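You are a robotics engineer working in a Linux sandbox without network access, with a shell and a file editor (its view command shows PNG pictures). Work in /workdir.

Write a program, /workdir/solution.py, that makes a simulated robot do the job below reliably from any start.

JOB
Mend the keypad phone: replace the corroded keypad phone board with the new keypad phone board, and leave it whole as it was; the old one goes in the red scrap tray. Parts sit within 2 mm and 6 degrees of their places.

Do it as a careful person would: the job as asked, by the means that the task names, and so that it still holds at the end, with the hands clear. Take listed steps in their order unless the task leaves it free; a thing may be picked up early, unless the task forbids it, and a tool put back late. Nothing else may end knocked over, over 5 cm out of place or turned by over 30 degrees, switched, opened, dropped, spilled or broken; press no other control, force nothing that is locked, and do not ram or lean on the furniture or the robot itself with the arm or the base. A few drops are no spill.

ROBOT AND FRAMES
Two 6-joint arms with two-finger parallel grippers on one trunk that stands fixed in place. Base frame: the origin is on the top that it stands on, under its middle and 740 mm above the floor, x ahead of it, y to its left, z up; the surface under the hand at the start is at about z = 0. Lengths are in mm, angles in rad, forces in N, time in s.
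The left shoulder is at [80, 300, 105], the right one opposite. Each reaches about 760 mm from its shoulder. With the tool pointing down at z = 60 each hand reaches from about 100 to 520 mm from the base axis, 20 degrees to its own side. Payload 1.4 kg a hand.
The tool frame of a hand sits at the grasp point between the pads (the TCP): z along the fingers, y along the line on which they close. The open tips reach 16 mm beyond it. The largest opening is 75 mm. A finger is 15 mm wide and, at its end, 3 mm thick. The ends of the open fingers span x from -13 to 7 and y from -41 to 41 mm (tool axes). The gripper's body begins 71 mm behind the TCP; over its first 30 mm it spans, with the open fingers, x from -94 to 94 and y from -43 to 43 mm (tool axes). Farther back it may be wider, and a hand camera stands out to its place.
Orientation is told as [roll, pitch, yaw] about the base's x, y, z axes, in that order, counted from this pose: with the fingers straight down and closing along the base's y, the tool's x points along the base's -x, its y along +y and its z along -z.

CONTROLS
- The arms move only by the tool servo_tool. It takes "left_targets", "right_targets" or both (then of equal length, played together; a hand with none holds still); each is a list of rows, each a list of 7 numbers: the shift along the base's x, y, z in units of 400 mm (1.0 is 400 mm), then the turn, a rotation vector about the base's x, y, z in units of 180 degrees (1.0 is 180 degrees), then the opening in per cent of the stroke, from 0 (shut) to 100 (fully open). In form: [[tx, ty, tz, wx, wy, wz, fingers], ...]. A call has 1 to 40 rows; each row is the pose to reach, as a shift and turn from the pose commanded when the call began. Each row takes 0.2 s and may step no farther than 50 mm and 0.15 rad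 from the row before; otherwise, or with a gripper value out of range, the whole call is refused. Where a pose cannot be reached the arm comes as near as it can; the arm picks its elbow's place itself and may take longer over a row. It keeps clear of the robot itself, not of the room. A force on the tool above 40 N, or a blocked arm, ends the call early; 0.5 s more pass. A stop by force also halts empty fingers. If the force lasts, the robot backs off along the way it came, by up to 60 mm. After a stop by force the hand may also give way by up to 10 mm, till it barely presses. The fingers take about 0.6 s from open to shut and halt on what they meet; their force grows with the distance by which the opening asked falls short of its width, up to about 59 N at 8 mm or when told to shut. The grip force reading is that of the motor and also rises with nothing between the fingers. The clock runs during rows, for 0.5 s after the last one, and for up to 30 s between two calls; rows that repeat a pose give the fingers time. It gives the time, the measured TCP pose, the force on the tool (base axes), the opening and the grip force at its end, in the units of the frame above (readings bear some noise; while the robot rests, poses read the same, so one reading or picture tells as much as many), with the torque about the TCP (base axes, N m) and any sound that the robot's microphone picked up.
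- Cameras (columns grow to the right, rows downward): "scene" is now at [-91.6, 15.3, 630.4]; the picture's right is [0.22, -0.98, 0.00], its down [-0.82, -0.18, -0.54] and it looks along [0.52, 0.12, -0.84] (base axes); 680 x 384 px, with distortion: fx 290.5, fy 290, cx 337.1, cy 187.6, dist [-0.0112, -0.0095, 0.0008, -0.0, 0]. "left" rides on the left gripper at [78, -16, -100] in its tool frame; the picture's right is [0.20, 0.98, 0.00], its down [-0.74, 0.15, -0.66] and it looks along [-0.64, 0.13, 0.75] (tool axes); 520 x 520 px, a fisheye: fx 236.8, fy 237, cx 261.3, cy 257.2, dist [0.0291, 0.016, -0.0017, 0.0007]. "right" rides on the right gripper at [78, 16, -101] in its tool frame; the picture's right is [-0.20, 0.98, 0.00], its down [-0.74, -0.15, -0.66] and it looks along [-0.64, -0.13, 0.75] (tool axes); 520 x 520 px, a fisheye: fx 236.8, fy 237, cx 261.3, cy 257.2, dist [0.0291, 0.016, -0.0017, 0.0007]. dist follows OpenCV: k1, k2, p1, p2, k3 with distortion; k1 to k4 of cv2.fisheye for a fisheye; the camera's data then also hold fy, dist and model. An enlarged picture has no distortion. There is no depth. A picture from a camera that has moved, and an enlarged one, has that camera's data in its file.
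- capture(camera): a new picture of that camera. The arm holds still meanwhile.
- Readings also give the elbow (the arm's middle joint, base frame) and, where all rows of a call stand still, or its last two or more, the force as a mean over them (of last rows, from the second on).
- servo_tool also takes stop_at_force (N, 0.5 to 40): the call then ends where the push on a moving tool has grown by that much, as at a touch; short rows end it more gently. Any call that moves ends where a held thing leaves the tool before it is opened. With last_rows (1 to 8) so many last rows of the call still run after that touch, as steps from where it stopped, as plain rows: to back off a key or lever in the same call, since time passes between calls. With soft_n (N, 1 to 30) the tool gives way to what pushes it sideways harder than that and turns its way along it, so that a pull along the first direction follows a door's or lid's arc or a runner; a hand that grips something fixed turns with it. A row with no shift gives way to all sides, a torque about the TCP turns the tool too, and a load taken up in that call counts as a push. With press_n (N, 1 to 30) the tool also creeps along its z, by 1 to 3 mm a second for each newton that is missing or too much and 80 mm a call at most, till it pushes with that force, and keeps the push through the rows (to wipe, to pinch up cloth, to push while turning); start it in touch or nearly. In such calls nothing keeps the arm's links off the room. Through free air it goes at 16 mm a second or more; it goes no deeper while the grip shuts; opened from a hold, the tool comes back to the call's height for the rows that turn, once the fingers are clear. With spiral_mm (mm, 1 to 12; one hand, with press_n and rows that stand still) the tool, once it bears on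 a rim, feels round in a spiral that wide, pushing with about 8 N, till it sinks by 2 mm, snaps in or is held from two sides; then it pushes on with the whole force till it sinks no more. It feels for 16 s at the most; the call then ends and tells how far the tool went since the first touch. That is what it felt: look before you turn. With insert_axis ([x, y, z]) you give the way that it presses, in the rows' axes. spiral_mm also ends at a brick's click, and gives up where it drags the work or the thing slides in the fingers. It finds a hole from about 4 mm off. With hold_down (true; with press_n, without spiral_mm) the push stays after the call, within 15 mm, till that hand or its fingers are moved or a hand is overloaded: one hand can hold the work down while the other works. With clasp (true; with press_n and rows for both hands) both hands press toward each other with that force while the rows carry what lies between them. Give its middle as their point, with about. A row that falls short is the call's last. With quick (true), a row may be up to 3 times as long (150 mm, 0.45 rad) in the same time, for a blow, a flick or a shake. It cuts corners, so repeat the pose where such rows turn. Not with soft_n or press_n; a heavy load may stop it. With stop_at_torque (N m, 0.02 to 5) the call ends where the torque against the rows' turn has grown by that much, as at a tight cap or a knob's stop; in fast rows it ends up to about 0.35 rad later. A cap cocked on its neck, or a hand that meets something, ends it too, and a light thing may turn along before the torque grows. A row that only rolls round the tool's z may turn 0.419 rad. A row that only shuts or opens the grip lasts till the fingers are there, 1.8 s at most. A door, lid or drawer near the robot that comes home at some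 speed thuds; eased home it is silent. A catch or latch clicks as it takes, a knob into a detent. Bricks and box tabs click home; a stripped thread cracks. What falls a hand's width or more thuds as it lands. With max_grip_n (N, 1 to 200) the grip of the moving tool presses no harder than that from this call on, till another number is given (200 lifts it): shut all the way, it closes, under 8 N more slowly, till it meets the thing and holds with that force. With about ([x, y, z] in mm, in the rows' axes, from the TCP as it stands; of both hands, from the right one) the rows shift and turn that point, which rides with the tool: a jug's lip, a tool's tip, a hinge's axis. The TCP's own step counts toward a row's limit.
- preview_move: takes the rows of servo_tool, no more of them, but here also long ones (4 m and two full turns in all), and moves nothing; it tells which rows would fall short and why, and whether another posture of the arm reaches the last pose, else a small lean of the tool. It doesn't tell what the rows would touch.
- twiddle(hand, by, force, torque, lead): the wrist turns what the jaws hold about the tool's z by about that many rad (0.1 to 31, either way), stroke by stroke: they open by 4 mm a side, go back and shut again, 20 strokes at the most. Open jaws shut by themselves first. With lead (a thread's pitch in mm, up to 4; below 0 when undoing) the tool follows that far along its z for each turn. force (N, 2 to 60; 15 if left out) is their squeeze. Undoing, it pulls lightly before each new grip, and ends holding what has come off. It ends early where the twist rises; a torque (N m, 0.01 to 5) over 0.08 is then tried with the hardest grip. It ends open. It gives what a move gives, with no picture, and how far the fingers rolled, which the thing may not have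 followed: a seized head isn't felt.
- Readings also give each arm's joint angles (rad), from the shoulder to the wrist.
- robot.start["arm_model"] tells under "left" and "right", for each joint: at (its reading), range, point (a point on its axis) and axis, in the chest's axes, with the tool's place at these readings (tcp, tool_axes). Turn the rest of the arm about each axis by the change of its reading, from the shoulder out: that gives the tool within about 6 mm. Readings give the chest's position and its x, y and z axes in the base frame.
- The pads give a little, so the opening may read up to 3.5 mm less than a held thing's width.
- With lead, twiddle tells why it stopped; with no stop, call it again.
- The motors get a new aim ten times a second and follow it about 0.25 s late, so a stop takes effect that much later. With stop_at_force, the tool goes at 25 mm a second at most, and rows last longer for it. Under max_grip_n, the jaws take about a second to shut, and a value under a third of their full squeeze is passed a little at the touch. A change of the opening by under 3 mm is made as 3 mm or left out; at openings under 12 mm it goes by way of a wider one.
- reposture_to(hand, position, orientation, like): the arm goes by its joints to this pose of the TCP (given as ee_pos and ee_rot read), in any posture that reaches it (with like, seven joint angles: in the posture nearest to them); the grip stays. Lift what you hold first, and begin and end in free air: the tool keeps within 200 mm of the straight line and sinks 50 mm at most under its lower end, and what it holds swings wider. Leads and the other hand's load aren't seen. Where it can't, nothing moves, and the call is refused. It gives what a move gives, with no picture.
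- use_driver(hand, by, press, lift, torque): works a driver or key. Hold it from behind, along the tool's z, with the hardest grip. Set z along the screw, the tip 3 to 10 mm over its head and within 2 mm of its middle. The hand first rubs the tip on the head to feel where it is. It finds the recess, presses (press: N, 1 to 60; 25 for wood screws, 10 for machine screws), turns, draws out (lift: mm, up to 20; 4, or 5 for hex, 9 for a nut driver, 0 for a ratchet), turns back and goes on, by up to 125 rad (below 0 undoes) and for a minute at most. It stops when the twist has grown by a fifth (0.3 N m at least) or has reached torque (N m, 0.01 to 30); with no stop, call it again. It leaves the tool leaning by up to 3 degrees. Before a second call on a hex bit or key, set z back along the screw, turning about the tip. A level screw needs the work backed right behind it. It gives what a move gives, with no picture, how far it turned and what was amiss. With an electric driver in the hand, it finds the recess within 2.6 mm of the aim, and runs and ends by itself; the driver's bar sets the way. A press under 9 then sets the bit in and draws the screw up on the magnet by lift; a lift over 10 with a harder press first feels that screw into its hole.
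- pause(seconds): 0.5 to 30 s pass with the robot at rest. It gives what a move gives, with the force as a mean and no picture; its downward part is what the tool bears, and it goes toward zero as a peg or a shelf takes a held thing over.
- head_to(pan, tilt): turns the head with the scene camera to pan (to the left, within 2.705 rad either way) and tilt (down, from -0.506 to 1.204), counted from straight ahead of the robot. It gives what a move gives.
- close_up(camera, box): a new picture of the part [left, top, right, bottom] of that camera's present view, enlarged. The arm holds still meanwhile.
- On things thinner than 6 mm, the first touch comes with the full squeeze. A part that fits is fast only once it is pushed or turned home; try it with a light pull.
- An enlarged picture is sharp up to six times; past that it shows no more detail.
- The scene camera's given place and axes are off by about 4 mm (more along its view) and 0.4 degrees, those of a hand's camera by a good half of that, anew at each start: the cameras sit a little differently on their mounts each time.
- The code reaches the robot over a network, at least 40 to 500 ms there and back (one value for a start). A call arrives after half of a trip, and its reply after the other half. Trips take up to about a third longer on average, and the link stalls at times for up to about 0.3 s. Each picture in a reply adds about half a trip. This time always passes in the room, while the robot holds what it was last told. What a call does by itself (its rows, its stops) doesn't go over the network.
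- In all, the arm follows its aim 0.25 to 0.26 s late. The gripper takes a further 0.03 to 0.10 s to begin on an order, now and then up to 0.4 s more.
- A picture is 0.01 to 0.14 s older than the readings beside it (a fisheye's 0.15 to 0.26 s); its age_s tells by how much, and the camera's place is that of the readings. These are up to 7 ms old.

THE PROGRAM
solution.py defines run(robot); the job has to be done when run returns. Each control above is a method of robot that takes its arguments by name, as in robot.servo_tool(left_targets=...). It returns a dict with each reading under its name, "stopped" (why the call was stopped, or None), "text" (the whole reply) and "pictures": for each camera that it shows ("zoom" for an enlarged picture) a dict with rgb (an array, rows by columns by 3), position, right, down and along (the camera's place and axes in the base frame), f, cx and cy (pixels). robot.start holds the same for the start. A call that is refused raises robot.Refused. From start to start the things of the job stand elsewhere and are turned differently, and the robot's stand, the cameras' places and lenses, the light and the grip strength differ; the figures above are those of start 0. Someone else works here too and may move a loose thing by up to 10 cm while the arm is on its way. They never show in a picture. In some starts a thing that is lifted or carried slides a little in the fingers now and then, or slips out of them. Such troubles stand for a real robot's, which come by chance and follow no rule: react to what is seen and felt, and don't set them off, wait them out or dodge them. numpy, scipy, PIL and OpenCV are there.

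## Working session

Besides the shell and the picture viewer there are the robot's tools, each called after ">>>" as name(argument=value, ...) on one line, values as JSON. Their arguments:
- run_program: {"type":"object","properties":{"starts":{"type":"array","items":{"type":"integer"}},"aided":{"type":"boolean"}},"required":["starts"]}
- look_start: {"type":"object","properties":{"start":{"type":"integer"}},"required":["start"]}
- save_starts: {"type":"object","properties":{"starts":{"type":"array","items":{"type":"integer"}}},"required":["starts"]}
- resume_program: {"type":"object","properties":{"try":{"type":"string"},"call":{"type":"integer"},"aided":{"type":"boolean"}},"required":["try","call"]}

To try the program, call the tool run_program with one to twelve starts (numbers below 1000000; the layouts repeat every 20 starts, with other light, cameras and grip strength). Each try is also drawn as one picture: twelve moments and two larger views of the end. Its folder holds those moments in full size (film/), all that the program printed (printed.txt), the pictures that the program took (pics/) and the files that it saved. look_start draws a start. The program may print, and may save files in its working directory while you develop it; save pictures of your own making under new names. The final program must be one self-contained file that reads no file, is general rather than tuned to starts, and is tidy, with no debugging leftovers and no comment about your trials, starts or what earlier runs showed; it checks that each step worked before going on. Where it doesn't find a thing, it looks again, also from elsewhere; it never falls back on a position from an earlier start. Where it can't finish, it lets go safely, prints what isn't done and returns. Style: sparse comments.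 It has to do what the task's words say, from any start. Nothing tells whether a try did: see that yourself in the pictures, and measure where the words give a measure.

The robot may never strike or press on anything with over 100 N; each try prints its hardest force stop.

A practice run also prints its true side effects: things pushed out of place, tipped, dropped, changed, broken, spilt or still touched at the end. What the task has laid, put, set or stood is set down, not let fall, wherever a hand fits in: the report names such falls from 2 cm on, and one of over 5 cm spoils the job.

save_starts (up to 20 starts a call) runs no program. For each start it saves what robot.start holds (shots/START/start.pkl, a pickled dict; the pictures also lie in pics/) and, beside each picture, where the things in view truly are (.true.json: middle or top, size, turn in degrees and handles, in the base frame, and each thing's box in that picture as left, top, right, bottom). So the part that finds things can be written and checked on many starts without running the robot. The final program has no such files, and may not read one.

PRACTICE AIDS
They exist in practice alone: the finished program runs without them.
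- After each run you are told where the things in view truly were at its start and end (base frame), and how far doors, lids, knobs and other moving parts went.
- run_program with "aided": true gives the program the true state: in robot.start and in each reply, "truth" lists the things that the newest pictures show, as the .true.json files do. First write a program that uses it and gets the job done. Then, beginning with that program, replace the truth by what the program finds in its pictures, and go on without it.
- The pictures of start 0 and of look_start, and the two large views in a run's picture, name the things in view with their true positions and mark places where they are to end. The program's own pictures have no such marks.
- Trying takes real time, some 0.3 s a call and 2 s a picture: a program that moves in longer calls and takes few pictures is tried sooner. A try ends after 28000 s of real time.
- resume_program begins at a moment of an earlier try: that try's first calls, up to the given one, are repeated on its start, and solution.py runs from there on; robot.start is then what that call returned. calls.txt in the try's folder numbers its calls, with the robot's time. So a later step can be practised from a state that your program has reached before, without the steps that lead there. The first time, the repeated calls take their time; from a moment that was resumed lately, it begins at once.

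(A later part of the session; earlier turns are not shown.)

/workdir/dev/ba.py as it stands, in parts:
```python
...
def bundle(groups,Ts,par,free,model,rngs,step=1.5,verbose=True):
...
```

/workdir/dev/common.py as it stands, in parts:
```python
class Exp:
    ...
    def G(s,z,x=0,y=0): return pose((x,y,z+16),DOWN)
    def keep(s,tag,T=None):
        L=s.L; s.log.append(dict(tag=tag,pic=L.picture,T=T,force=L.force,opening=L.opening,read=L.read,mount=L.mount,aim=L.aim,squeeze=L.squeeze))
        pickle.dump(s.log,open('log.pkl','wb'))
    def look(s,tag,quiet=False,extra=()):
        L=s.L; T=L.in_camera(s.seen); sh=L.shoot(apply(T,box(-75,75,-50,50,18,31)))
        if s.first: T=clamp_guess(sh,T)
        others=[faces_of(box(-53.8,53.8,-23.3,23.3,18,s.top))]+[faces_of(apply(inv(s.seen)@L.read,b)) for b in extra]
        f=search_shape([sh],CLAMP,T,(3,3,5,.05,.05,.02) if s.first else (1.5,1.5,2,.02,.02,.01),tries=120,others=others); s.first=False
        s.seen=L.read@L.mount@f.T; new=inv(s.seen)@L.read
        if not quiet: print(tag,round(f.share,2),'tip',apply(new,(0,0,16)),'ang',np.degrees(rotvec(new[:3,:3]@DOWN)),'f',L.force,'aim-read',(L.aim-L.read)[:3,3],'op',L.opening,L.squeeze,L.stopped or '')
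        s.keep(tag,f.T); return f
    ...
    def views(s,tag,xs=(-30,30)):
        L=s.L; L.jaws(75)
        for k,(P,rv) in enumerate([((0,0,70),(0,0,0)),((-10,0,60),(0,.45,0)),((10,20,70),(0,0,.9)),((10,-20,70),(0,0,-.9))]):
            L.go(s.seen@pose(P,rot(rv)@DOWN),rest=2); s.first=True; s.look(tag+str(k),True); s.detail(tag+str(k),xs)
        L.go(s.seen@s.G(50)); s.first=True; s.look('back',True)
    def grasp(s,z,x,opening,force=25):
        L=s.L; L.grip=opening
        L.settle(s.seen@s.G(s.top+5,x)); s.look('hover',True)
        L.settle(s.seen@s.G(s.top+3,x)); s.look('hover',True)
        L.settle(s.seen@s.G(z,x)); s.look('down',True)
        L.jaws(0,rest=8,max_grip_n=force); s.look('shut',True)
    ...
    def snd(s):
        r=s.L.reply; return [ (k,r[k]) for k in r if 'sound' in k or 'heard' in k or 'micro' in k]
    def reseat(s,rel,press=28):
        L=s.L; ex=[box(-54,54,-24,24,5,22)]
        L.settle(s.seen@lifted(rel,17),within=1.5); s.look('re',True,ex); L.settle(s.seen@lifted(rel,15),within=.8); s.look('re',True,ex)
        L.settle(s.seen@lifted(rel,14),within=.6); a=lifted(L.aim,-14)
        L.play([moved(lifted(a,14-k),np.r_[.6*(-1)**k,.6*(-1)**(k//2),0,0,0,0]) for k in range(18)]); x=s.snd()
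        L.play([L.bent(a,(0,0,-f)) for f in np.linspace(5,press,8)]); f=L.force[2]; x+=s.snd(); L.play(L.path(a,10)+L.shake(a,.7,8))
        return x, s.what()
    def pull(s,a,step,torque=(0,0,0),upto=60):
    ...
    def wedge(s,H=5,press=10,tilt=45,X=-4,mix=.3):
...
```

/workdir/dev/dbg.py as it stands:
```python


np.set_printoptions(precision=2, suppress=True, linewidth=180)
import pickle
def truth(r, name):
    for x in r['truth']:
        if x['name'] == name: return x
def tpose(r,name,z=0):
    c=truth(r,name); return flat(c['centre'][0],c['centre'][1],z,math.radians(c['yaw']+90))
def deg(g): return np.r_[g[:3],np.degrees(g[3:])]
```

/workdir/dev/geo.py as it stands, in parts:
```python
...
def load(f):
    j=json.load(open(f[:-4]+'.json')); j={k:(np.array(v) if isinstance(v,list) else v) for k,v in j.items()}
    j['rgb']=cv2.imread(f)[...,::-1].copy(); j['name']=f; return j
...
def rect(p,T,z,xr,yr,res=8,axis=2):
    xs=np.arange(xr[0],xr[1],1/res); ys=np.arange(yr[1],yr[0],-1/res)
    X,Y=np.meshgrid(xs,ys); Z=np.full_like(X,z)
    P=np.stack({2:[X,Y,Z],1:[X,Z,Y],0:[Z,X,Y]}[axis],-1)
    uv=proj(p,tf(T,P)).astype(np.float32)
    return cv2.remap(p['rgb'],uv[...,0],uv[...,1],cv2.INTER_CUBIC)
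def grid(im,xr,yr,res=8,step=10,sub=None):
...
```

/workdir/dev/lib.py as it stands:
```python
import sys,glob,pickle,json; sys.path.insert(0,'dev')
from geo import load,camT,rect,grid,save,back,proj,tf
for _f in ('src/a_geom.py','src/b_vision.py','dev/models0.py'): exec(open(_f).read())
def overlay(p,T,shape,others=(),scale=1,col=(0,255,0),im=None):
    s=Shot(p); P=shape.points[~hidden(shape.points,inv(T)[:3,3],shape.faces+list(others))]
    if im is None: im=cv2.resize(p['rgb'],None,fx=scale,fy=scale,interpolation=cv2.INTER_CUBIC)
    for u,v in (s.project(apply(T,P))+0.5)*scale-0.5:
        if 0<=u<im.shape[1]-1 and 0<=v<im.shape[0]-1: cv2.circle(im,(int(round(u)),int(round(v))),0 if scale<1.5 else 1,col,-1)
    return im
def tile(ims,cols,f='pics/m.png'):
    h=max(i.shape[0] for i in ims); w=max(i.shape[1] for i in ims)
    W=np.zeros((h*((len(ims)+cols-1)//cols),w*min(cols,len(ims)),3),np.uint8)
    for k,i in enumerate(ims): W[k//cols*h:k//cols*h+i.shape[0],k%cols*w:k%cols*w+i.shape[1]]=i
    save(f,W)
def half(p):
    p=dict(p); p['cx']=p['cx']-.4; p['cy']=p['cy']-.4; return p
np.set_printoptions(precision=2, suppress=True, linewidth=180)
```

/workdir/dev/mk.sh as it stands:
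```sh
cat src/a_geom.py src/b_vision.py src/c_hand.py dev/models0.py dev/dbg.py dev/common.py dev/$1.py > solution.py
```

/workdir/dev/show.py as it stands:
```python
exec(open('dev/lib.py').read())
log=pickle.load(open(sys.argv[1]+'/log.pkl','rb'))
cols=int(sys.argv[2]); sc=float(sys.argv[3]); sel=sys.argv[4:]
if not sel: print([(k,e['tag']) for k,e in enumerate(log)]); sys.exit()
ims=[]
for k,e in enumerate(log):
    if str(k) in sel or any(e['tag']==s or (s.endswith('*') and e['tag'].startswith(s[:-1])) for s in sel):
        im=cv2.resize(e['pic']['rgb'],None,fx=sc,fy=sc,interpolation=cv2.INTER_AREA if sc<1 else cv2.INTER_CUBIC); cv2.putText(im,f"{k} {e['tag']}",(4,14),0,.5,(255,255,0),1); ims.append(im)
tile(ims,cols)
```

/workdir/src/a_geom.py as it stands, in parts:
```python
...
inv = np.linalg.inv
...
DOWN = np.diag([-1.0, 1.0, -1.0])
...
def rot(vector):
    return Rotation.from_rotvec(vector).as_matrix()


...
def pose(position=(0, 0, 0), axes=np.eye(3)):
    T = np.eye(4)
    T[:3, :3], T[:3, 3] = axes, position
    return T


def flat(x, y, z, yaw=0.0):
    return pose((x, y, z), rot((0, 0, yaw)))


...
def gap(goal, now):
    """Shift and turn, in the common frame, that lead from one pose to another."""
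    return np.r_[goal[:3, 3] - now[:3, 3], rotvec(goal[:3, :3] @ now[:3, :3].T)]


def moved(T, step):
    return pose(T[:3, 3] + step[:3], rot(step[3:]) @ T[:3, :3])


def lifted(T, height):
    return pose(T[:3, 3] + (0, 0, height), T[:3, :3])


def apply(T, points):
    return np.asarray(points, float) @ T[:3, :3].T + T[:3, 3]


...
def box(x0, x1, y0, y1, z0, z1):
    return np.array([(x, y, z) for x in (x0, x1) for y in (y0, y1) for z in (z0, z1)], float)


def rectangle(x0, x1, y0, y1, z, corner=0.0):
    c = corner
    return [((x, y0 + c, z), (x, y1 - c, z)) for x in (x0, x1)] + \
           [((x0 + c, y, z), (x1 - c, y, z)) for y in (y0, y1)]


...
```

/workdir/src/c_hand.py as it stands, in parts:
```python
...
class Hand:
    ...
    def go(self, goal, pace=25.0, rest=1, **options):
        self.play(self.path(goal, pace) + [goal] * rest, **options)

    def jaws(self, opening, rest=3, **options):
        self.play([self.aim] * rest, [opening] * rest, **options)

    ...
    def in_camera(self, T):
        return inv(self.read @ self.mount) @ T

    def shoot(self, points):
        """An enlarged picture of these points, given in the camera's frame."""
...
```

View /workdir/pics/m.png

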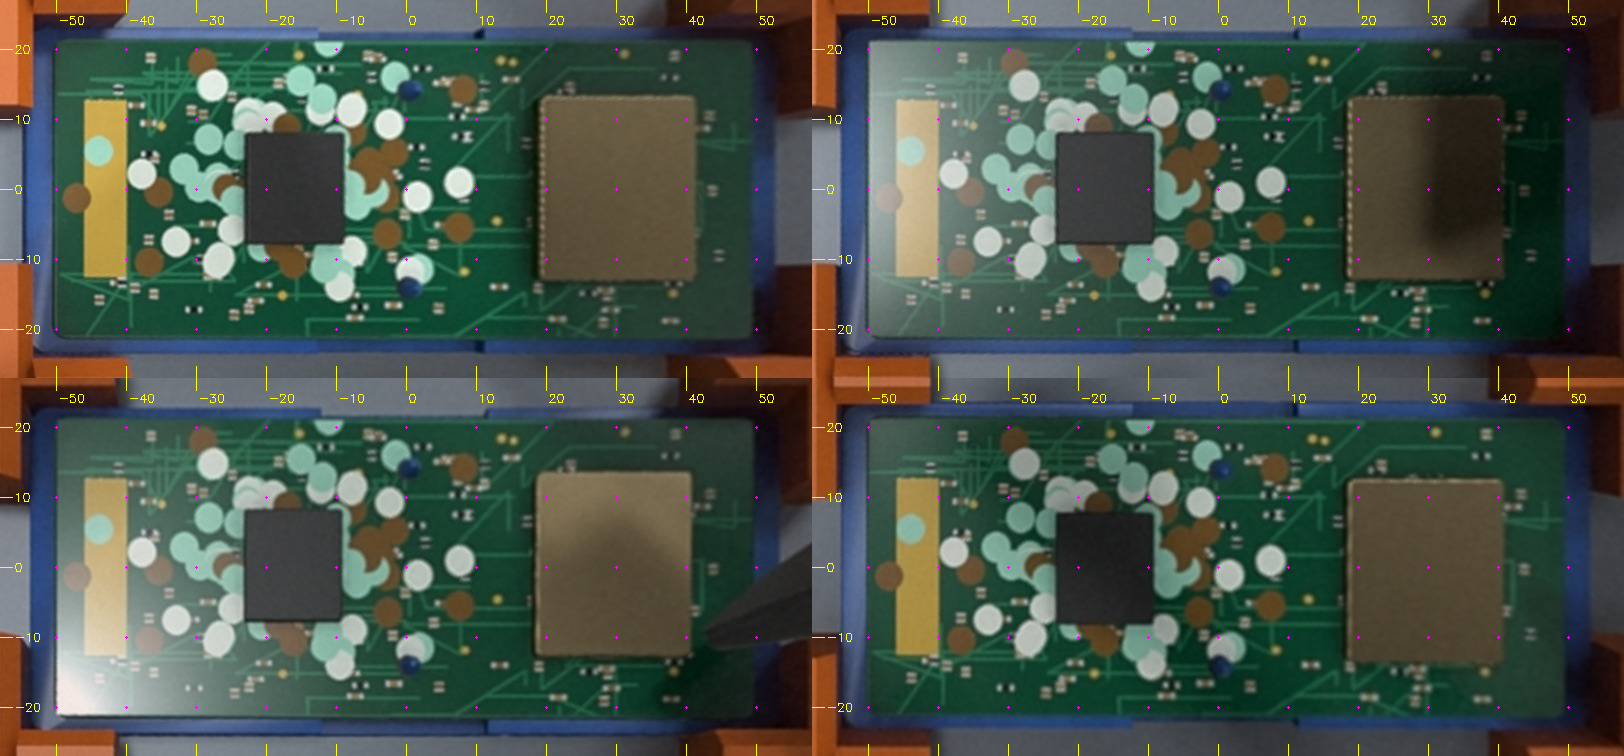

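```bash
cd /workdir; cat dev/ba.py
```

```text
import sys; sys.path.insert(0,'dev')
from geo import *
from scipy.spatial import ConvexHull
import pickle
def planes(V):
    e=ConvexHull(V).equations; return np.unique(np.round(e,6),axis=0)
def hidden(P,o,solids,eps=0.15):
    out=np.zeros(len(P),bool)
    for E in solids:
        a=P@E[:,:3].T+E[:,3]+eps; b=(o-P)@E[:,:3].T
        with np.errstate(divide='ignore',invalid='ignore'):
            t=-a/b
        lo=np.where(b<0,t,-np.inf).max(1).clip(0,None); hi=np.where(b>0,t,np.inf).min(1).clip(None,1)
        out|=(lo<hi)&~((b==0)&(a>0)).any(1)
    return out
def box(x0,x1,y0,y1,z0,z1): return np.array([[x,y,z] for x in (x0,x1) for y in (y0,y1) for z in (z0,z1)],float)
def search(p,T,P,D,rng,sig=0.8):
    Q=tf(T,P); uv=proj(p,Q); t=proj(p,Q+0.1*D@T[:3,:3].T)-uv; t/=np.linalg.norm(t,axis=1)[:,None]; n=np.c_[-t[:,1],t[:,0]]
    if 'sm' not in p: p['sm']=cv2.GaussianBlur(p['rgb'].astype(np.float32),(0,0),sig)
    s=np.arange(-rng-1,rng+1.01,0.5); prof=0
    for k in (-2,-1,0,1,2):
        g=(uv[:,None]+s[None,:,None]*n[:,None]+k*t[:,None]).astype(np.float32)
        prof=prof+cv2.remap(p['sm'],g[...,0],g[...,1],cv2.INTER_LINEAR,borderMode=cv2.BORDER_REPLICATE)/5
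    g=np.linalg.norm(prof[:,2:]-prof[:,:-2],axis=2); s=s[1:-1]
    k=g[:,1:-1].argmax(1)+1; i=np.arange(len(P)); a,b,c=g[i,k-1],g[i,k],g[i,k+1]
    off=s[k]+0.25*(a-c)/np.minimum(a-2*b+c,-1e-6)
    h,w=p['rgb'].shape[:2]
    ok=(b>=a)&(b>=c)&(b>5)&(uv[:,0]>4)&(uv[:,1]>4)&(uv[:,0]<w-5)&(uv[:,1]<h-5)
    return uv+off[:,None]*n,n,ok,b
def sample(segs,ns):
    P=[];D=[];I=[]
    for k,((a,b),n) in enumerate(zip(segs,ns)):
        a=np.array(a,float);b=np.array(b,float); t=(np.arange(n)+1)/(n+1)
        P.append(a+t[:,None]*(b-a)); D.append(np.tile((b-a)/np.linalg.norm(b-a),(n,1))); I+= [k]*n
    return np.vstack(P),np.vstack(D),np.array(I)
def bundle(groups,Ts,par,free,model,rngs,step=1.5,verbose=True):
    segs,_=model(par); ns=[max(2,int(np.linalg.norm(np.subtract(a,b))/step)) for a,b in segs]
    for rng,fr in rngs:
        fr=free if fr else []
        segs,sol=model(par); P,D,I=sample(segs,ns); sol=[planes(v) for v in sol]; obs=[]
        for gi,(g,T) in enumerate(zip(groups,Ts)):
            vis=np.flatnonzero(~hidden(P,np.linalg.inv(T)[:3,3],sol))
            for p in g:
                d=tf(T,P[vis])[:,2].mean()
                uv,n,ok,b=search(p,T,P[vis],D[vis],max(1.5,rng*p['f']/d))
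                obs.append((gi,p,vis[ok],uv[ok],n[ok]))
        def res(x,split=False):
            q=dict(par); q.update(zip(fr,x[:len(fr)])); P=sample(model(q)[0],ns)[0]; r=[]
            for gi,p,idx,uv,n in obs:
                T=Ts[gi]@se3(x[len(fr)+6*gi:len(fr)+6*gi+6]*[1,1,1,.01,.01,.01])
                r.append(((proj(p,tf(T,P[idx]))-uv)*n).sum(1))
            return np.concatenate(r+[0.3*(x[:len(fr)]-[par[k] for k in fr])])
        x=np.r_[[par[k] for k in fr],np.zeros(6*len(Ts))]
        for it in range(4):
            r=res(x); J=np.stack([(res(x+1e-3*e)-r)/1e-3 for e in np.eye(len(x))],1)
            dx=np.zeros(len(x))
            for k in range(8):
                e=r+J@dx; w=1/(1+(e/max(0.35,1.0*np.median(abs(e))))**2); A=J.T*w
                dx=-np.linalg.solve(A@J+1e-6*np.eye(len(x)),A@r)
            x=x+dx
        r=res(x)
        par=dict(par); par.update(zip(fr,x[:len(fr)]))
        Ts=[T@se3(x[len(fr)+6*i:len(fr)+6*i+6]*[1,1,1,.01,.01,.01]) for i,T in enumerate(Ts)]
        if verbose: print(rng,len(r),'med',np.median(abs(r)).round(3),{k:round(float(par[k]),2) for k in fr})
    return Ts,par
def draw(p,T,segs,sol,scale=1,col=(0,255,0)):
    ns=[max(2,int(np.linalg.norm(np.subtract(a,b))/0.7)) for a,b in segs]
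    P,D,I=sample(segs,ns); P=P[~hidden(P,np.linalg.inv(T)[:3,3],[planes(v) for v in sol])]
    im=cv2.resize(p['rgb'],None,fx=scale,fy=scale,interpolation=cv2.INTER_CUBIC)
    for u,v in (proj(p,tf(T,P))+0.5)*scale-0.5:
        if 0<=u<im.shape[1]-1 and 0<=v<im.shape[0]-1: im[int(round(v)),int(round(u))]=col
    return im
def clamp_model(q,cover=True):
    segs=[];sol=[]
    z0,z1=18,q['z1']
    for sx in (1,-1):
        for sy in (1,-1):
            m=np.array([sx,sy,1])
            pr=[(q['xo'],z0),(q['xo'],z1),(q['xo']-q['tw'],z1),(q['xi'],q['zc']),(q['xi'],z0)]
            A=np.array([[x,q['y0'],z] for x,z in pr])*m; B=np.array([[x,q['ye'],z] for x,z in pr])*m
            sol.append(np.r_[A,B]); segs+=[(A[i],B[i]) for i in range(4)]+[(A[i],A[(i+1)%5]) for i in range(5)]+[(B[i],B[i+1]) for i in range(2)]+[(B[4],B[0])]
            pr=[(q['yo'],z0),(q['yo'],z1),(q['yo']-q['tw'],z1),(q['yi'],q['zc']),(q['yi'],z0)]
            A=np.array([[q['x0'],y,z] for y,z in pr])*m; B=np.array([[q['x1'],y,z] for y,z in pr])*m
            sol.append(np.r_[A,B]); segs+=[(A[i],B[i]) for i in range(4)]+[(A[i],A[(i+1)%5]) for i in range(5)]+[(B[1],B[2])]
    sol.append(box(-74,74,-49,49,4,17.9))
    for s in (1,-1):
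        segs+=[((s*q['px'],-42,q['pz']),(s*q['px'],42,q['pz'])),((-67,s*q['py'],q['pz']),(67,s*q['py'],q['pz']))]
        segs+=[((q['l0'],s*q['ly'],18),(q['l1'],s*q['ly'],18))]
    for k in ('l0','l1'): segs.append(((q[k],-q['ly'],18),(q[k],q['ly'],18)))
    if cover:
        sol.append(box(-53.6,53.6,-23.2,23.2,18,q['cz']-.3))
        for s in (1,-1):
            segs+=[((s*q['cx']+q['cdx'],-19,q['cz']),(s*q['cx']+q['cdx'],19,q['cz'])),((-49,s*q['cy']+q['cdy'],q['cz']),(49,s*q['cy']+q['cdy'],q['cz']))]
    return segs,sol
if __name__=='__main__':
    fs=sorted(glob.glob('runs/004_start0/pics/*zoom.png'))
    W=poseT(302,92,0,math.radians(-19))
    pts=[[(79,99),(560,99),(569,341),(80,347)],[(750,98),(1238,97),(1246,340),(753,349)],[(1434,97),(1882,107),(1889,335),(1434,334)],
         [(82,544),(571,547),(577,787),(82,787)],[(745,548),(1214,579),(1220,801),(749,783)],[(1448,534),(1920,524),(1932,778),(1447,793)],[(67,963),(547,960),(552,1199),(70,1209)]]
    groups=[];Ts=[]
    for i,pt in enumerate(pts):
        g=[load(f) for f in fs[4*i:4*i+4]]; p=g[0]; T=np.linalg.inv(camT(p))@W
        pt=np.array(pt,float)-[680*(i%3),440*(i//3)]
        uv=proj(p,tf(T,np.c_[pt[:,0]/4-85,55-pt[:,1]/4,np.full(4,33)]))
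        M=np.array([[-61.5,31,31],[61.5,31,31],[61.5,-31,31],[-61.5,-31,31]])
        x=least_squares(lambda x:(proj(p,tf(T@se3(x),M))-uv).ravel(),np.zeros(6)); print(x.x,x.cost)
        groups.append(g);Ts.append(T@se3(x.x))
    par=dict(z1=31,xo=61.4,tw=4.3,xi=54.4,zc=28,y0=10.5,ye=30.9,yo=30.9,yi=23.9,x0=41,x1=54.4,px=75,py=50,pz=17.6,l0=-72,l1=-67,ly=30,cx=54,cy=23.5,cz=33,cdx=0,cdy=0)
    save('pics/m2.png',np.vstack([np.hstack([draw(groups[i%7][0],Ts[i%7],*clamp_model(par)) for i in range(4*j,4*j+4)]) for j in range(2)]))
    free=[k for k in par if k not in ('px',)]
    Ts,par=bundle(groups,Ts,par,free,clamp_model,[(1.2,0),(1.2,1),(1.0,1),(.7,1),(.5,1),(.4,1)])
    pickle.dump((Ts,par),open('dev/ba1.pkl','wb'))
    for g,T in zip(groups,Ts):
        E=W@np.linalg.inv(T)@np.linalg.inv(camT(g[0])); c=g[0]['position']
        print('cam err',tf(E,c)-c,np.degrees(logr(E[:3,:3])))
    sel=[(0,1),(0,3),(2,1),(3,1),(4,1),(5,1)]
    save('pics/m.png',np.vstack([np.hstack([draw(groups[a][b],Ts[a],*clamp_model(par),1.25) for a,b in sel[3*j:3*j+3]]) for j in range(2)]))
```

```bash
cd /workdir; cat > dev/e11.py <<'E'
def run(robot):
    E=Exp(robot); L=E.L
    for k in range(4):
        E.wedge(H=6)
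        if k==0:
            L.go(E.seen@E.G(70)); E.look('first',True)
            E.grasp(24,18,53,55); rel=inv(E.seen)@L.read
        p=E.pull(L.aim.copy(),3); print(p)
        R=E.R; R.go(moved(E.Ra,np.r_[E.C[:3,:3]@(0,-12,8),0,0,0]),pace=6); R.go(lifted(R.aim,60)); R.go(pose((300,-400,150),DOWN)); R.jaws(75)
        if 'fro22' in p[3]: break
        print(E.reseat(rel))
    NB=tpose(robot.start,'new keypad phone board'); nb=NB[:3,3]
    err=E.seen@inv(tpose(robot.start,'phone clamp'))
    L.go(E.seen@lifted(rel,35)); E.top=23.3
    A=err@flat(310,nb[1]+110,0,0)
    L.go(A@E.G(55,18)); L.go(A@E.G(20,18)); L.go(A@E.G(0,18),pace=3,rest=3)
    L.jaws(58); L.go(lifted(L.aim,40),pace=8); L.jaws(75)
    B=err@NB
    for k,(P,rv) in enumerate([((0,0,55),(0,0,0)),((-10,0,50),(0,.45,0)),((10,20,55),(0,0,.9)),((10,-20,55),(0,0,-.9)),((30,0,50),(0,-.4,0))]):
        L.go(B@pose(P,rot(rv)@DOWN),rest=2); T=L.in_camera(B); L.shoot(apply(T,box(-62,62,-30,30,4,17))); E.keep('new',T)
    L.go(lifted(L.aim,30))
    L.go(E.seen@E.G(60)); E.first=True; E.look('open',True)
    E.grasp(20.7,0,50,20); print('board',L.opening,L.squeeze); rel=inv(E.seen)@L.read
    a=L.aim.copy(); z=L.read[2,3]; o=[]
    for h in range(2,50,2):
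        L.go(lifted(a,h),rest=1); o.append((h,round(float(L.read[2,3]-z),1),round(float(L.force[2]),1),*E.snd()))
        if L.read[2,3]-z>7: break
    print(o)
    t={x['name'][:12]:x['centre'] for x in robot.close_up(camera='left',box=[150,60,370,280])['truth'] if 'centre' in x}; print(t)
    L.shoot(apply(inv(L.mount),box(-55,55,-30,30,10,16))); E.keep('old_held')
    L.go(E.seen@lifted(rel,35)); TR=err@tpose(robot.start,'red scrap tray')
    tilt=np.interp(-TR[1,3],(100,150,200,230),(0,10,20,30)); Rt=TR[:3,:3]@rot((-math.radians(tilt),0,0))@DOWN
    def P(z): return pose(apply(TR,(0,0,z))-Rt[:,2]*16,Rt)
    L.go(P(60)); print('tray',deg(gap(P(60),L.read)).round(1)); T=L.in_camera(TR); L.shoot(apply(T,box(-80,80,-55,55,4,24))); E.keep('tray',T)
    L.go(P(30)); L.go(P(14),pace=3,rest=2); print(apply(inv(TR)@L.read,(0,0,16)),L.force); T=L.in_camera(TR); L.shoot(apply(T,box(-80,80,-55,55,4,24))); E.keep('tray',T)
    L.jaws(50); L.go(P(60),pace=8); T=L.in_camera(TR); L.shoot(apply(T,box(-80,80,-55,55,4,24))); E.keep('tray',T)
    E.top=22.2; L.go(E.seen@E.G(60)); E.first=True; E.look('empty',True); E.views('shell',(0,))
E
sh dev/mk.sh e11
```

```text
(no output)
```

>>> run_program(starts=[15,0], aided=true)

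```text
start 15: the program ran to its end; ended at 371 s after 178 calls; force stops 1, the hardest at 40 N; side effects: none; picture: runs/020_start15/film.png
truly, at the start (base frame, mm): phone clamp middle [363.0, 74.0, 18.0], turned -37.0 degrees; new keypad phone board middle [334.0, 214.0, 15.0], turned -91.0 degrees; blue front shell middle [363.0, 74.0, 22.0], turned -37.0 degrees; black middle frame middle [363.0, 74.0, 26.0], turned -37.0 degrees; blue battery cover middle [363.0, 74.0, 31.0], turned -37.0 degrees; red scrap tray inside top [326.0, -226.0, 8.0], turned -91.0 degrees; red scrap tray middle [326.0, -226.0, 14.0], turned -91.0 degrees; water damage lesson board middle [351.0, 44.0, 7.0], turned -91.0 degrees; leaflet middle [635.0, 50.0, 133.0], turned -90.0 degrees
truly, at the end (base frame, mm): phone clamp middle [362.0, 75.0, 18.0], turned -38.0 degrees; small display module middle [378.0, 95.0, 21.0], turned -37.0 degrees; rubber key sheet middle [347.0, 55.0, 21.0], turned -38.0 degrees; new keypad phone board middle [334.0, 215.0, 15.0], turned -91.0 degrees; blue front shell middle [362.0, 75.0, 22.0], turned -37.0 degrees; black middle frame middle [316.0, 322.0, 8.0], turned -90.0 degrees; blue battery cover middle [316.0, 322.0, 13.0], turned -90.0 degrees; corroded keypad phone board middle [316.0, -225.0, 10.0], turned -91.0 degrees; red scrap tray inside top [326.0, -225.0, 8.0], turned -91.0 degrees; water damage lesson board middle [351.0, 45.0, 7.0], turned -91.0 degrees; leaflet middle [635.0, 50.0, 133.0], turned -90.0 degrees; red scrap tray middle [326.0, -225.0, 14.0], turned -91.0 degrees
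wedge [ -3.81 -31.86  20.04] [ -4.08 -32.23  19.17] [ -5.61 -25.62  19.29] [ -5.65 -25.62  19.3 ] [-0.09 -4.67 10.21] 
(36, -13.1, [0.23, -0.05, -0.01], ' cl17 fro26  mi30 bat36')
([('heard', 'snap')], ' cl18 fro22  mi26 bat31')
wedge [ -3.98 -32.89  20.47] [ -3.65 -33.96  19.28] [ -5.53 -25.65  19.36] [ -5.53 -25.63  19.31] [ 3.25 -6.03  8.68] 
(15, -8.6, [-0.01, -0.04, 0.03], ' cl17 fro22  mi40 bat45')
board 42.6 15.6
[(2, 0.5, -1.0), (4, 2.5, -0.9), (6, 4.0, -1.4), (8, 6.5, 0.3), (10, 6.6, -1.4), (12, 9.9, -0.1)]
{'phone clamp': [362.0, 75.0, 18.0], 'new keypad p': [334.0, 215.0, 15.0], 'blue front s': [362.0, 75.0, 22.0], 'black middle': [316.0, 322.0, 8.0], 'blue battery': [316.0, 322.0, 13.0], 'corroded key': [361.0, 76.0, 33.0], 'water damage': [351.0, 45.0, 7.0], 'leaflet': [635.0, 50.0, 133.0], 'red scrap tr': [326.0, -225.0, 14.0]}
tray [-2.  -0.9 -1.  -0.1  0.1 -0.5]
[ 0.39  0.58 15.11] [-0.23  0.57 -0.21]

start 0: the program ran to its end; ended at 217 s after 121 calls; force stops 0; side effects: none; picture: runs/020_start0/film.png
truly, at the start (base frame, mm): phone clamp middle [302.0, 92.0, 18.0], turned -109.0 degrees; new keypad phone board middle [332.0, 281.0, 15.0], turned -89.0 degrees; blue front shell middle [302.0, 92.0, 22.0], turned -109.0 degrees; black middle frame middle [302.0, 92.0, 26.0], turned -109.0 degrees; blue battery cover middle [302.0, 92.0, 31.0], turned -109.0 degrees; red scrap tray inside top [338.0, -159.0, 8.0], turned -89.0 degrees; red scrap tray middle [338.0, -159.0, 14.0], turned -89.0 degrees; water damage lesson board middle [354.0, 111.0, 7.0], turned -89.0 degrees; leaflet middle [640.0, 186.0, 133.0], turned -89.0 degrees
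truly, at the end (base frame, mm): phone clamp middle [305.0, 93.0, 18.0], turned -109.0 degrees; small display module middle [330.0, 84.0, 21.0], turned -109.0 degrees; rubber key sheet middle [281.0, 101.0, 21.0], turned -109.0 degrees; new keypad phone board middle [332.0, 281.0, 15.0], turned -89.0 degrees; blue front shell middle [305.0, 93.0, 22.0], turned -109.0 degrees; black middle frame middle [303.0, 393.0, 8.0], turned -90.0 degrees; blue battery cover middle [303.0, 393.0, 13.0], turned -90.0 degrees; corroded keypad phone board middle [336.0, -115.0, 26.0], turned -92.0 degrees; red scrap tray inside top [338.0, -159.0, 8.0], turned -89.0 degrees; water damage lesson board middle [354.0, 111.0, 7.0], turned -89.0 degrees; red scrap tray middle [338.0, -159.0, 14.0], turned -89.0 degrees; leaflet middle [640.0, 186.0, 133.0], turned -89.0 degrees
wedge [ -3.49 -31.85  20.88] [ -3.72 -33.35  19.2 ] [ -1.54 -24.57  22.89] [ -0.76 -24.76  19.33] [ 0.44 -0.16  5.3 ] 
(39, -17.9, [-0.03, -0.08, -0.01], ' cl18 fro22  mi54 bat60')
board 42.6 16.1
[(2, 0.7, -1.2), (4, 2.7, -0.4), (6, 3.7, -0.4), (8, 4.8, -0.9), (10, 7.1, -0.8)]
{'phone clamp': [305.0, 93.0, 18.0], 'new keypad p': [332.0, 281.0, 15.0], 'blue front s': [305.0, 93.0, 22.0], 'black middle': [303.0, 393.0, 8.0], 'blue battery': [303.0, 393.0, 13.0], 'corroded key': [305.0, 93.0, 31.0], 'water damage': [354.0, 111.0, 7.0], 'red scrap tr': [338.0, -159.0, 14.0], 'leaflet': [640.0, 186.0, 133.0]}
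tray [  6.1 -42.3   2.5  -1.6   1.    3.5]
[-4.91 45.18 19.37] [ 3.65 -2.76  5.34]
```

```bash
cd /workdir; ls runs/020_start15; grep -n -i -E "stop|force" runs/020_start15/calls.txt | head; sed -n 30,75p runs/020_start15/calls.txt | tr '\n' ';'; python3 dev/show.py runs/020_start0 4 1 | tail -c 900; python3 dev/show.py runs/020_start0 5 .7 new old_held tray empty shell0 shell0_d shell1_d shell2_d shell3_d
```

```text
calls.txt
film
film.png
log.pkl
pics
printed.txt
solution.py
30 62.5 s servo_tool;31 66.1 s servo_tool;32 69.9 s servo_tool;33 73.6 s servo_tool;34 73.8 s close_up;35 77.8 s servo_tool;36 81.5 s servo_tool;37 81.7 s close_up;38 84.6 s servo_tool;39 84.8 s close_up;40 86.2 s servo_tool;41 87.3 s servo_tool;42 88.5 s servo_tool;43 89.5 s servo_tool;44 90.6 s servo_tool;45 91.7 s servo_tool;46 92.8 s servo_tool;47 93.9 s servo_tool;48 95.0 s servo_tool;49 96.1 s servo_tool;50 97.3 s servo_tool;51 97.4 s close_up;52 100.7 s servo_tool;53 102.3 s servo_tool;54 107.1 s servo_tool;55 108.8 s servo_tool;56 112.5 s servo_tool;57 116.2 s servo_tool;58 119.9 s servo_tool;59 120.0 s close_up;60 124.1 s servo_tool;61 127.8 s servo_tool;62 131.4 s servo_tool;63 135.1 s servo_tool;64 138.8 s servo_tool;65 139.0 s close_up;66 143.1 s servo_tool;67 146.8 s servo_tool;68 150.5 s servo_tool;69 154.2 s servo_tool;70 158.6 s servo_tool;71 160.8 s servo_tool;72 165.0 s servo_tool;73 165.2 s close_up;74 165.5 s close_up;75 166.7 s servo_tool;[(0, 'R'), (1, 'R'), (2, 'R'), (3, 'R'), (4, 'R'), (5, 'R'), (6, 'R'), (7, 'Rd'), (8, 'first'), (9, 'hover'), (10, 'hover'), (11, 'down'), (12, 'shut'), (13, 'new'), (14, 'new'), (15, 'new'), (16, 'new'), (17, 'new'), (18, 'open'), (19, 'hover'), (20, 'hover'), (21, 'down'), (22, 'shut'), (23, 'old_held'), (24, 'tray'), (25, 'tray'), (26, 'tray'),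 (27, 'empty'), (28, 'shell0'), (29, 'shell0_d'), (30, 'shell1'), (31, 'shell1_d'), (32, 'shell2'), (33, 'shell2_d'), (34, 'shell3'), (35, 'shell3_d'), (36, 'back')]
```

View /workdir/pics/m.png

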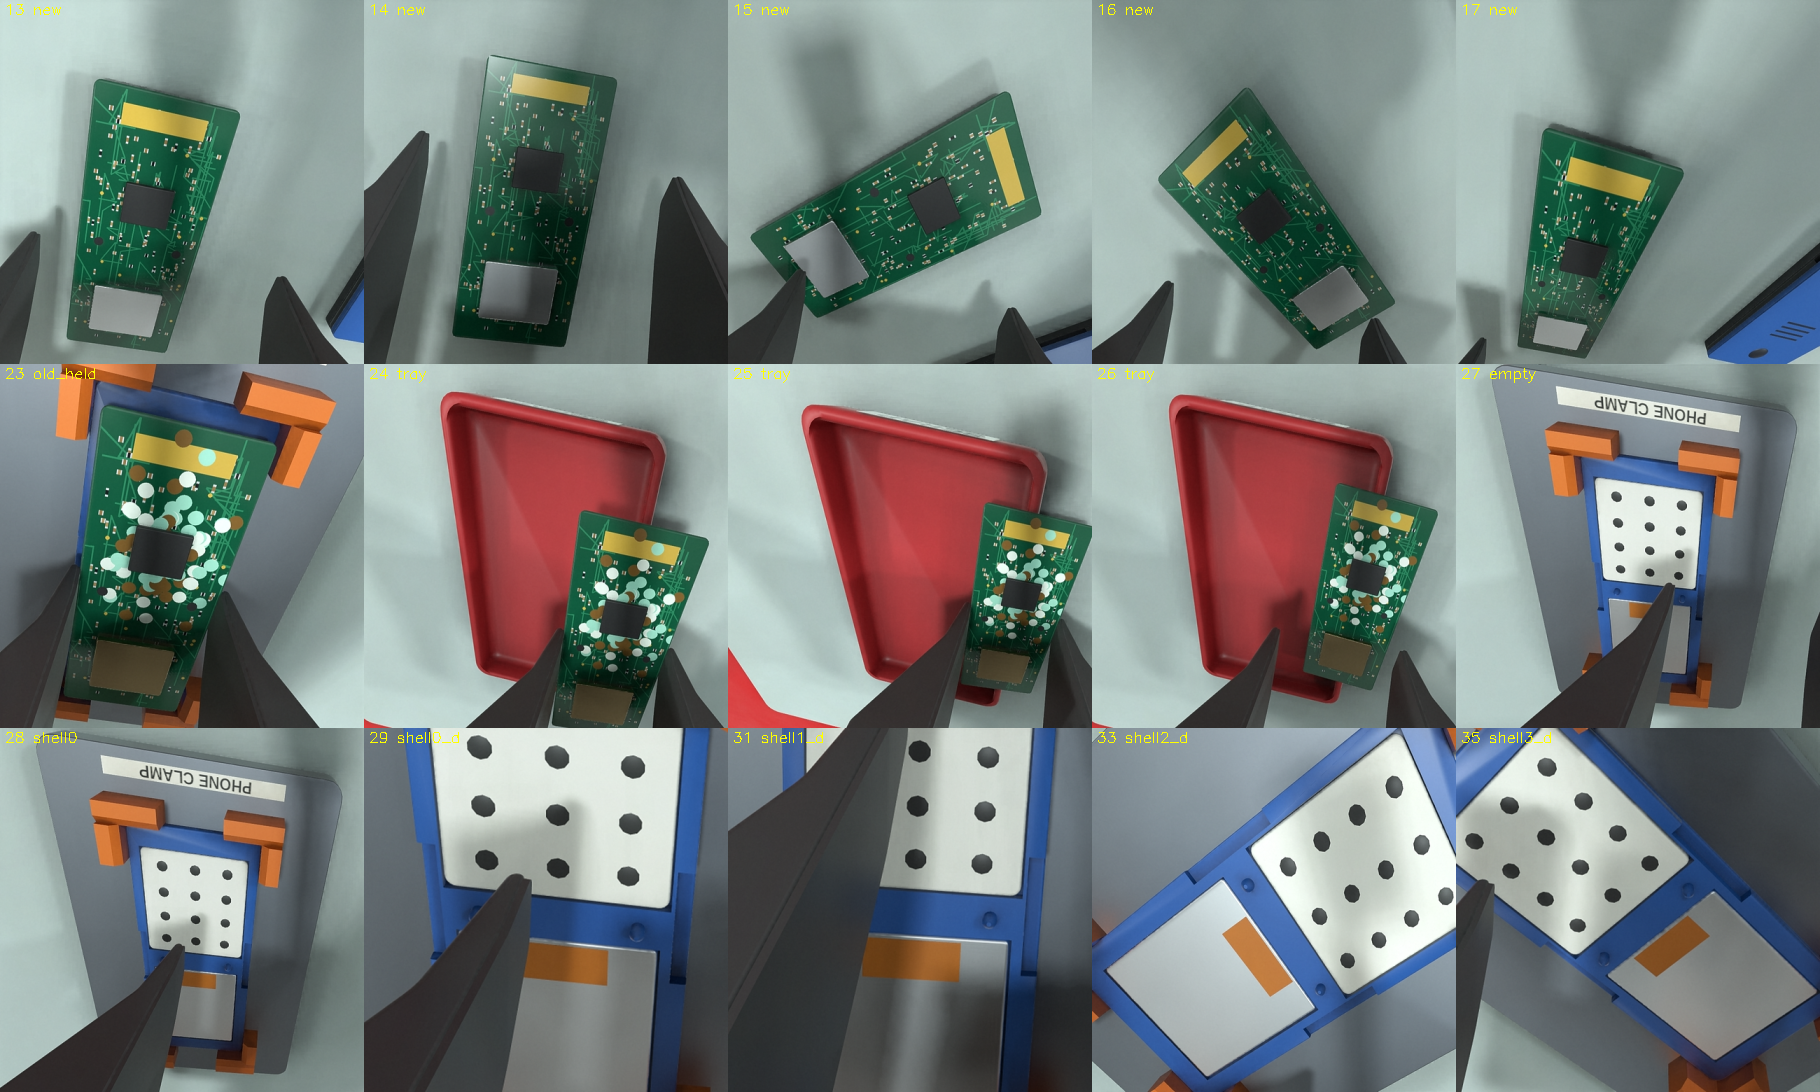

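```bash
cd /workdir; cat > dev/fitpar.py <<'E'
exec(open('dev/lib.py').read())
import ba
def clamp_edges():
    edges = rectangle(-75, 75, -50, 50, 17.83, 8) + rectangle(-71.53, -66.52, -30.03, 30.03, 18)
    solids = [box(-74, 74, -49, 49, 4, 17.9)]
    profile = [(7.03, 18), (7.03, 31), (2.47, 31), (0, 28), (0, 18)]
    for mirror in ((1, 1, 1), (1, -1, 1), (-1, 1, 1), (-1, -1, 1)):
        end = np.array([[(54.33 + d, y, z) for d, z in profile] for y in (10.78, 30.84)]) * mirror
        side = np.array([[(x, 23.8 + d, z) for d, z in profile] for x in (41.3, 54.36)]) * mirror
        for a, b in (end, side):
            edges += [(a[i], b[i]) for i in range(3)] + [(a[i - 1], a[i]) for i in range(4)]
            solids.append(np.r_[a, b])
    return edges,solids
def groups_of(run,tags):
    log=pickle.load(open(run+'/log.pkl','rb')); G=[];Ts=[]
    for e in log:
        if any(e['tag']==t for t in tags): G.append([half(e['pic'])]); Ts.append(e['T']); last=e['tag']
        elif G and e['tag']==last+'_d': G[-1].append(half(e['pic']))
    return G,Ts
def board(q):
    z=q['z']; o=np.array([q['dx'],q['dy'],0])
    E=rectangle(-q['lx'],q['lx'],-q['ly'],q['ly'],z,2.5)+rectangle(q['g0'],q['g1'],-q['gy'],q['gy'],z)+rectangle(q['c0'],q['c1'],-q['cy'],q['cy'],q['cz'],1)+rectangle(q['s0'],q['s1'],-q['sy'],q['sy'],q['sz'],1)
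    return [(np.array(a)+o,np.array(b)+o) for a,b in E]
E
cat > dev/w3.py <<'E'
exec(open('dev/fitpar.py').read())
G,Ts=groups_of('runs/019_start15',['open','old0','old1','old2','old3'])
ce,cs=clamp_edges()
par=dict(z=23.3,dx=0,dy=0,lx=50,ly=21.4,g0=-46,g1=-40,gy=12.7,c0=-23,c1=-9,cy=7.7,cz=24.5,s0=18,s1=40,sy=13,sz=25.5)
def model(q): return ce+board(q), cs+[box(-53.5,53.5,-23.3,23.3,18,22)]
Ts,par=ba.bundle(G,Ts,par,list(par),model,[(1.0,1),(.7,1),(.5,1),(.4,1)])
E
python3 dev/w3.py; cat > dev/w4.py <<'E'
exec(open('dev/fitpar.py').read())
ims=[]
G,Ts=groups_of('runs/004_start0',[]) if 0 else (0,0)
log=pickle.load(open('runs/009_start0/log.pkl','rb')); print([e['tag'] for e in log])
for r,k in (('019_start15',9),('020_start0',9),('018_start7',1),('018_start1',1)):
    e=pickle.load(open(f'runs/{r}/log.pkl','rb'))[k]
    ims.append(grid(rect(half(e['pic']),e['T'],32.9,(-58,58),(-27,27),7),(-58,58),(-27,27),7))
tile(ims,2)
E
python3 dev/w4.py
```

```text
1.0 7351 med 0.186 {'z': 23.14, 'dx': -0.16, 'dy': 0.01, 'lx': 49.76, 'ly': 21.52, 'g0': -45.84, 'g1': -39.77, 'gy': 12.73, 'c0': -23.27, 'c1': -9.14, 'cy': 8.07, 'cz': 24.24, 's0': 17.92, 's1': 39.84, 'sy': 12.96, 'sz': 25.37}
0.7 7241 med 0.172 {'z': 23.06, 'dx': -0.13, 'dy': 0.01, 'lx': 49.79, 'ly': 21.54, 'g0': -45.87, 'g1': -39.8, 'gy': 12.74, 'c0': -23.29, 'c1': -9.16, 'cy': 8.07, 'cz': 24.19, 's0': 17.91, 's1': 39.83, 'sy': 12.96, 'sz': 25.35}
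0.5 7261 med 0.167 {'z': 22.99, 'dx': -0.12, 'dy': 0.02, 'lx': 49.81, 'ly': 21.55, 'g0': -45.88, 'g1': -39.81, 'gy': 12.75, 'c0': -23.31, 'c1': -9.18, 'cy': 8.07, 'cz': 24.19, 's0': 17.89, 's1': 39.82, 'sy': 12.96, 'sz': 25.35}
0.4 7249 med 0.168 {'z': 22.95, 'dx': -0.1, 'dy': 0.02, 'lx': 49.83, 'ly': 21.55, 'g0': -45.9, 'g1': -39.83, 'gy': 12.74, 'c0': -23.32, 'c1': -9.19, 'cy': 8.08, 'cz': 24.18, 's0': 17.88, 's1': 39.81, 'sy': 12.96, 'sz': 25.34}
['first', 'hover', 'hover', 'down', 'shut', 'lift4', 'lift10', 'lift20', 'lift30', 'cover_held', 'cover_set', 'cover_lying', 'open0', 'open0_d', 'open0_d', 'open1', 'open1_d', 'open1_d', 'open2', 'open2_d', 'open2_d', 'open3', 'open3_d', 'open3_d', 'back']
```

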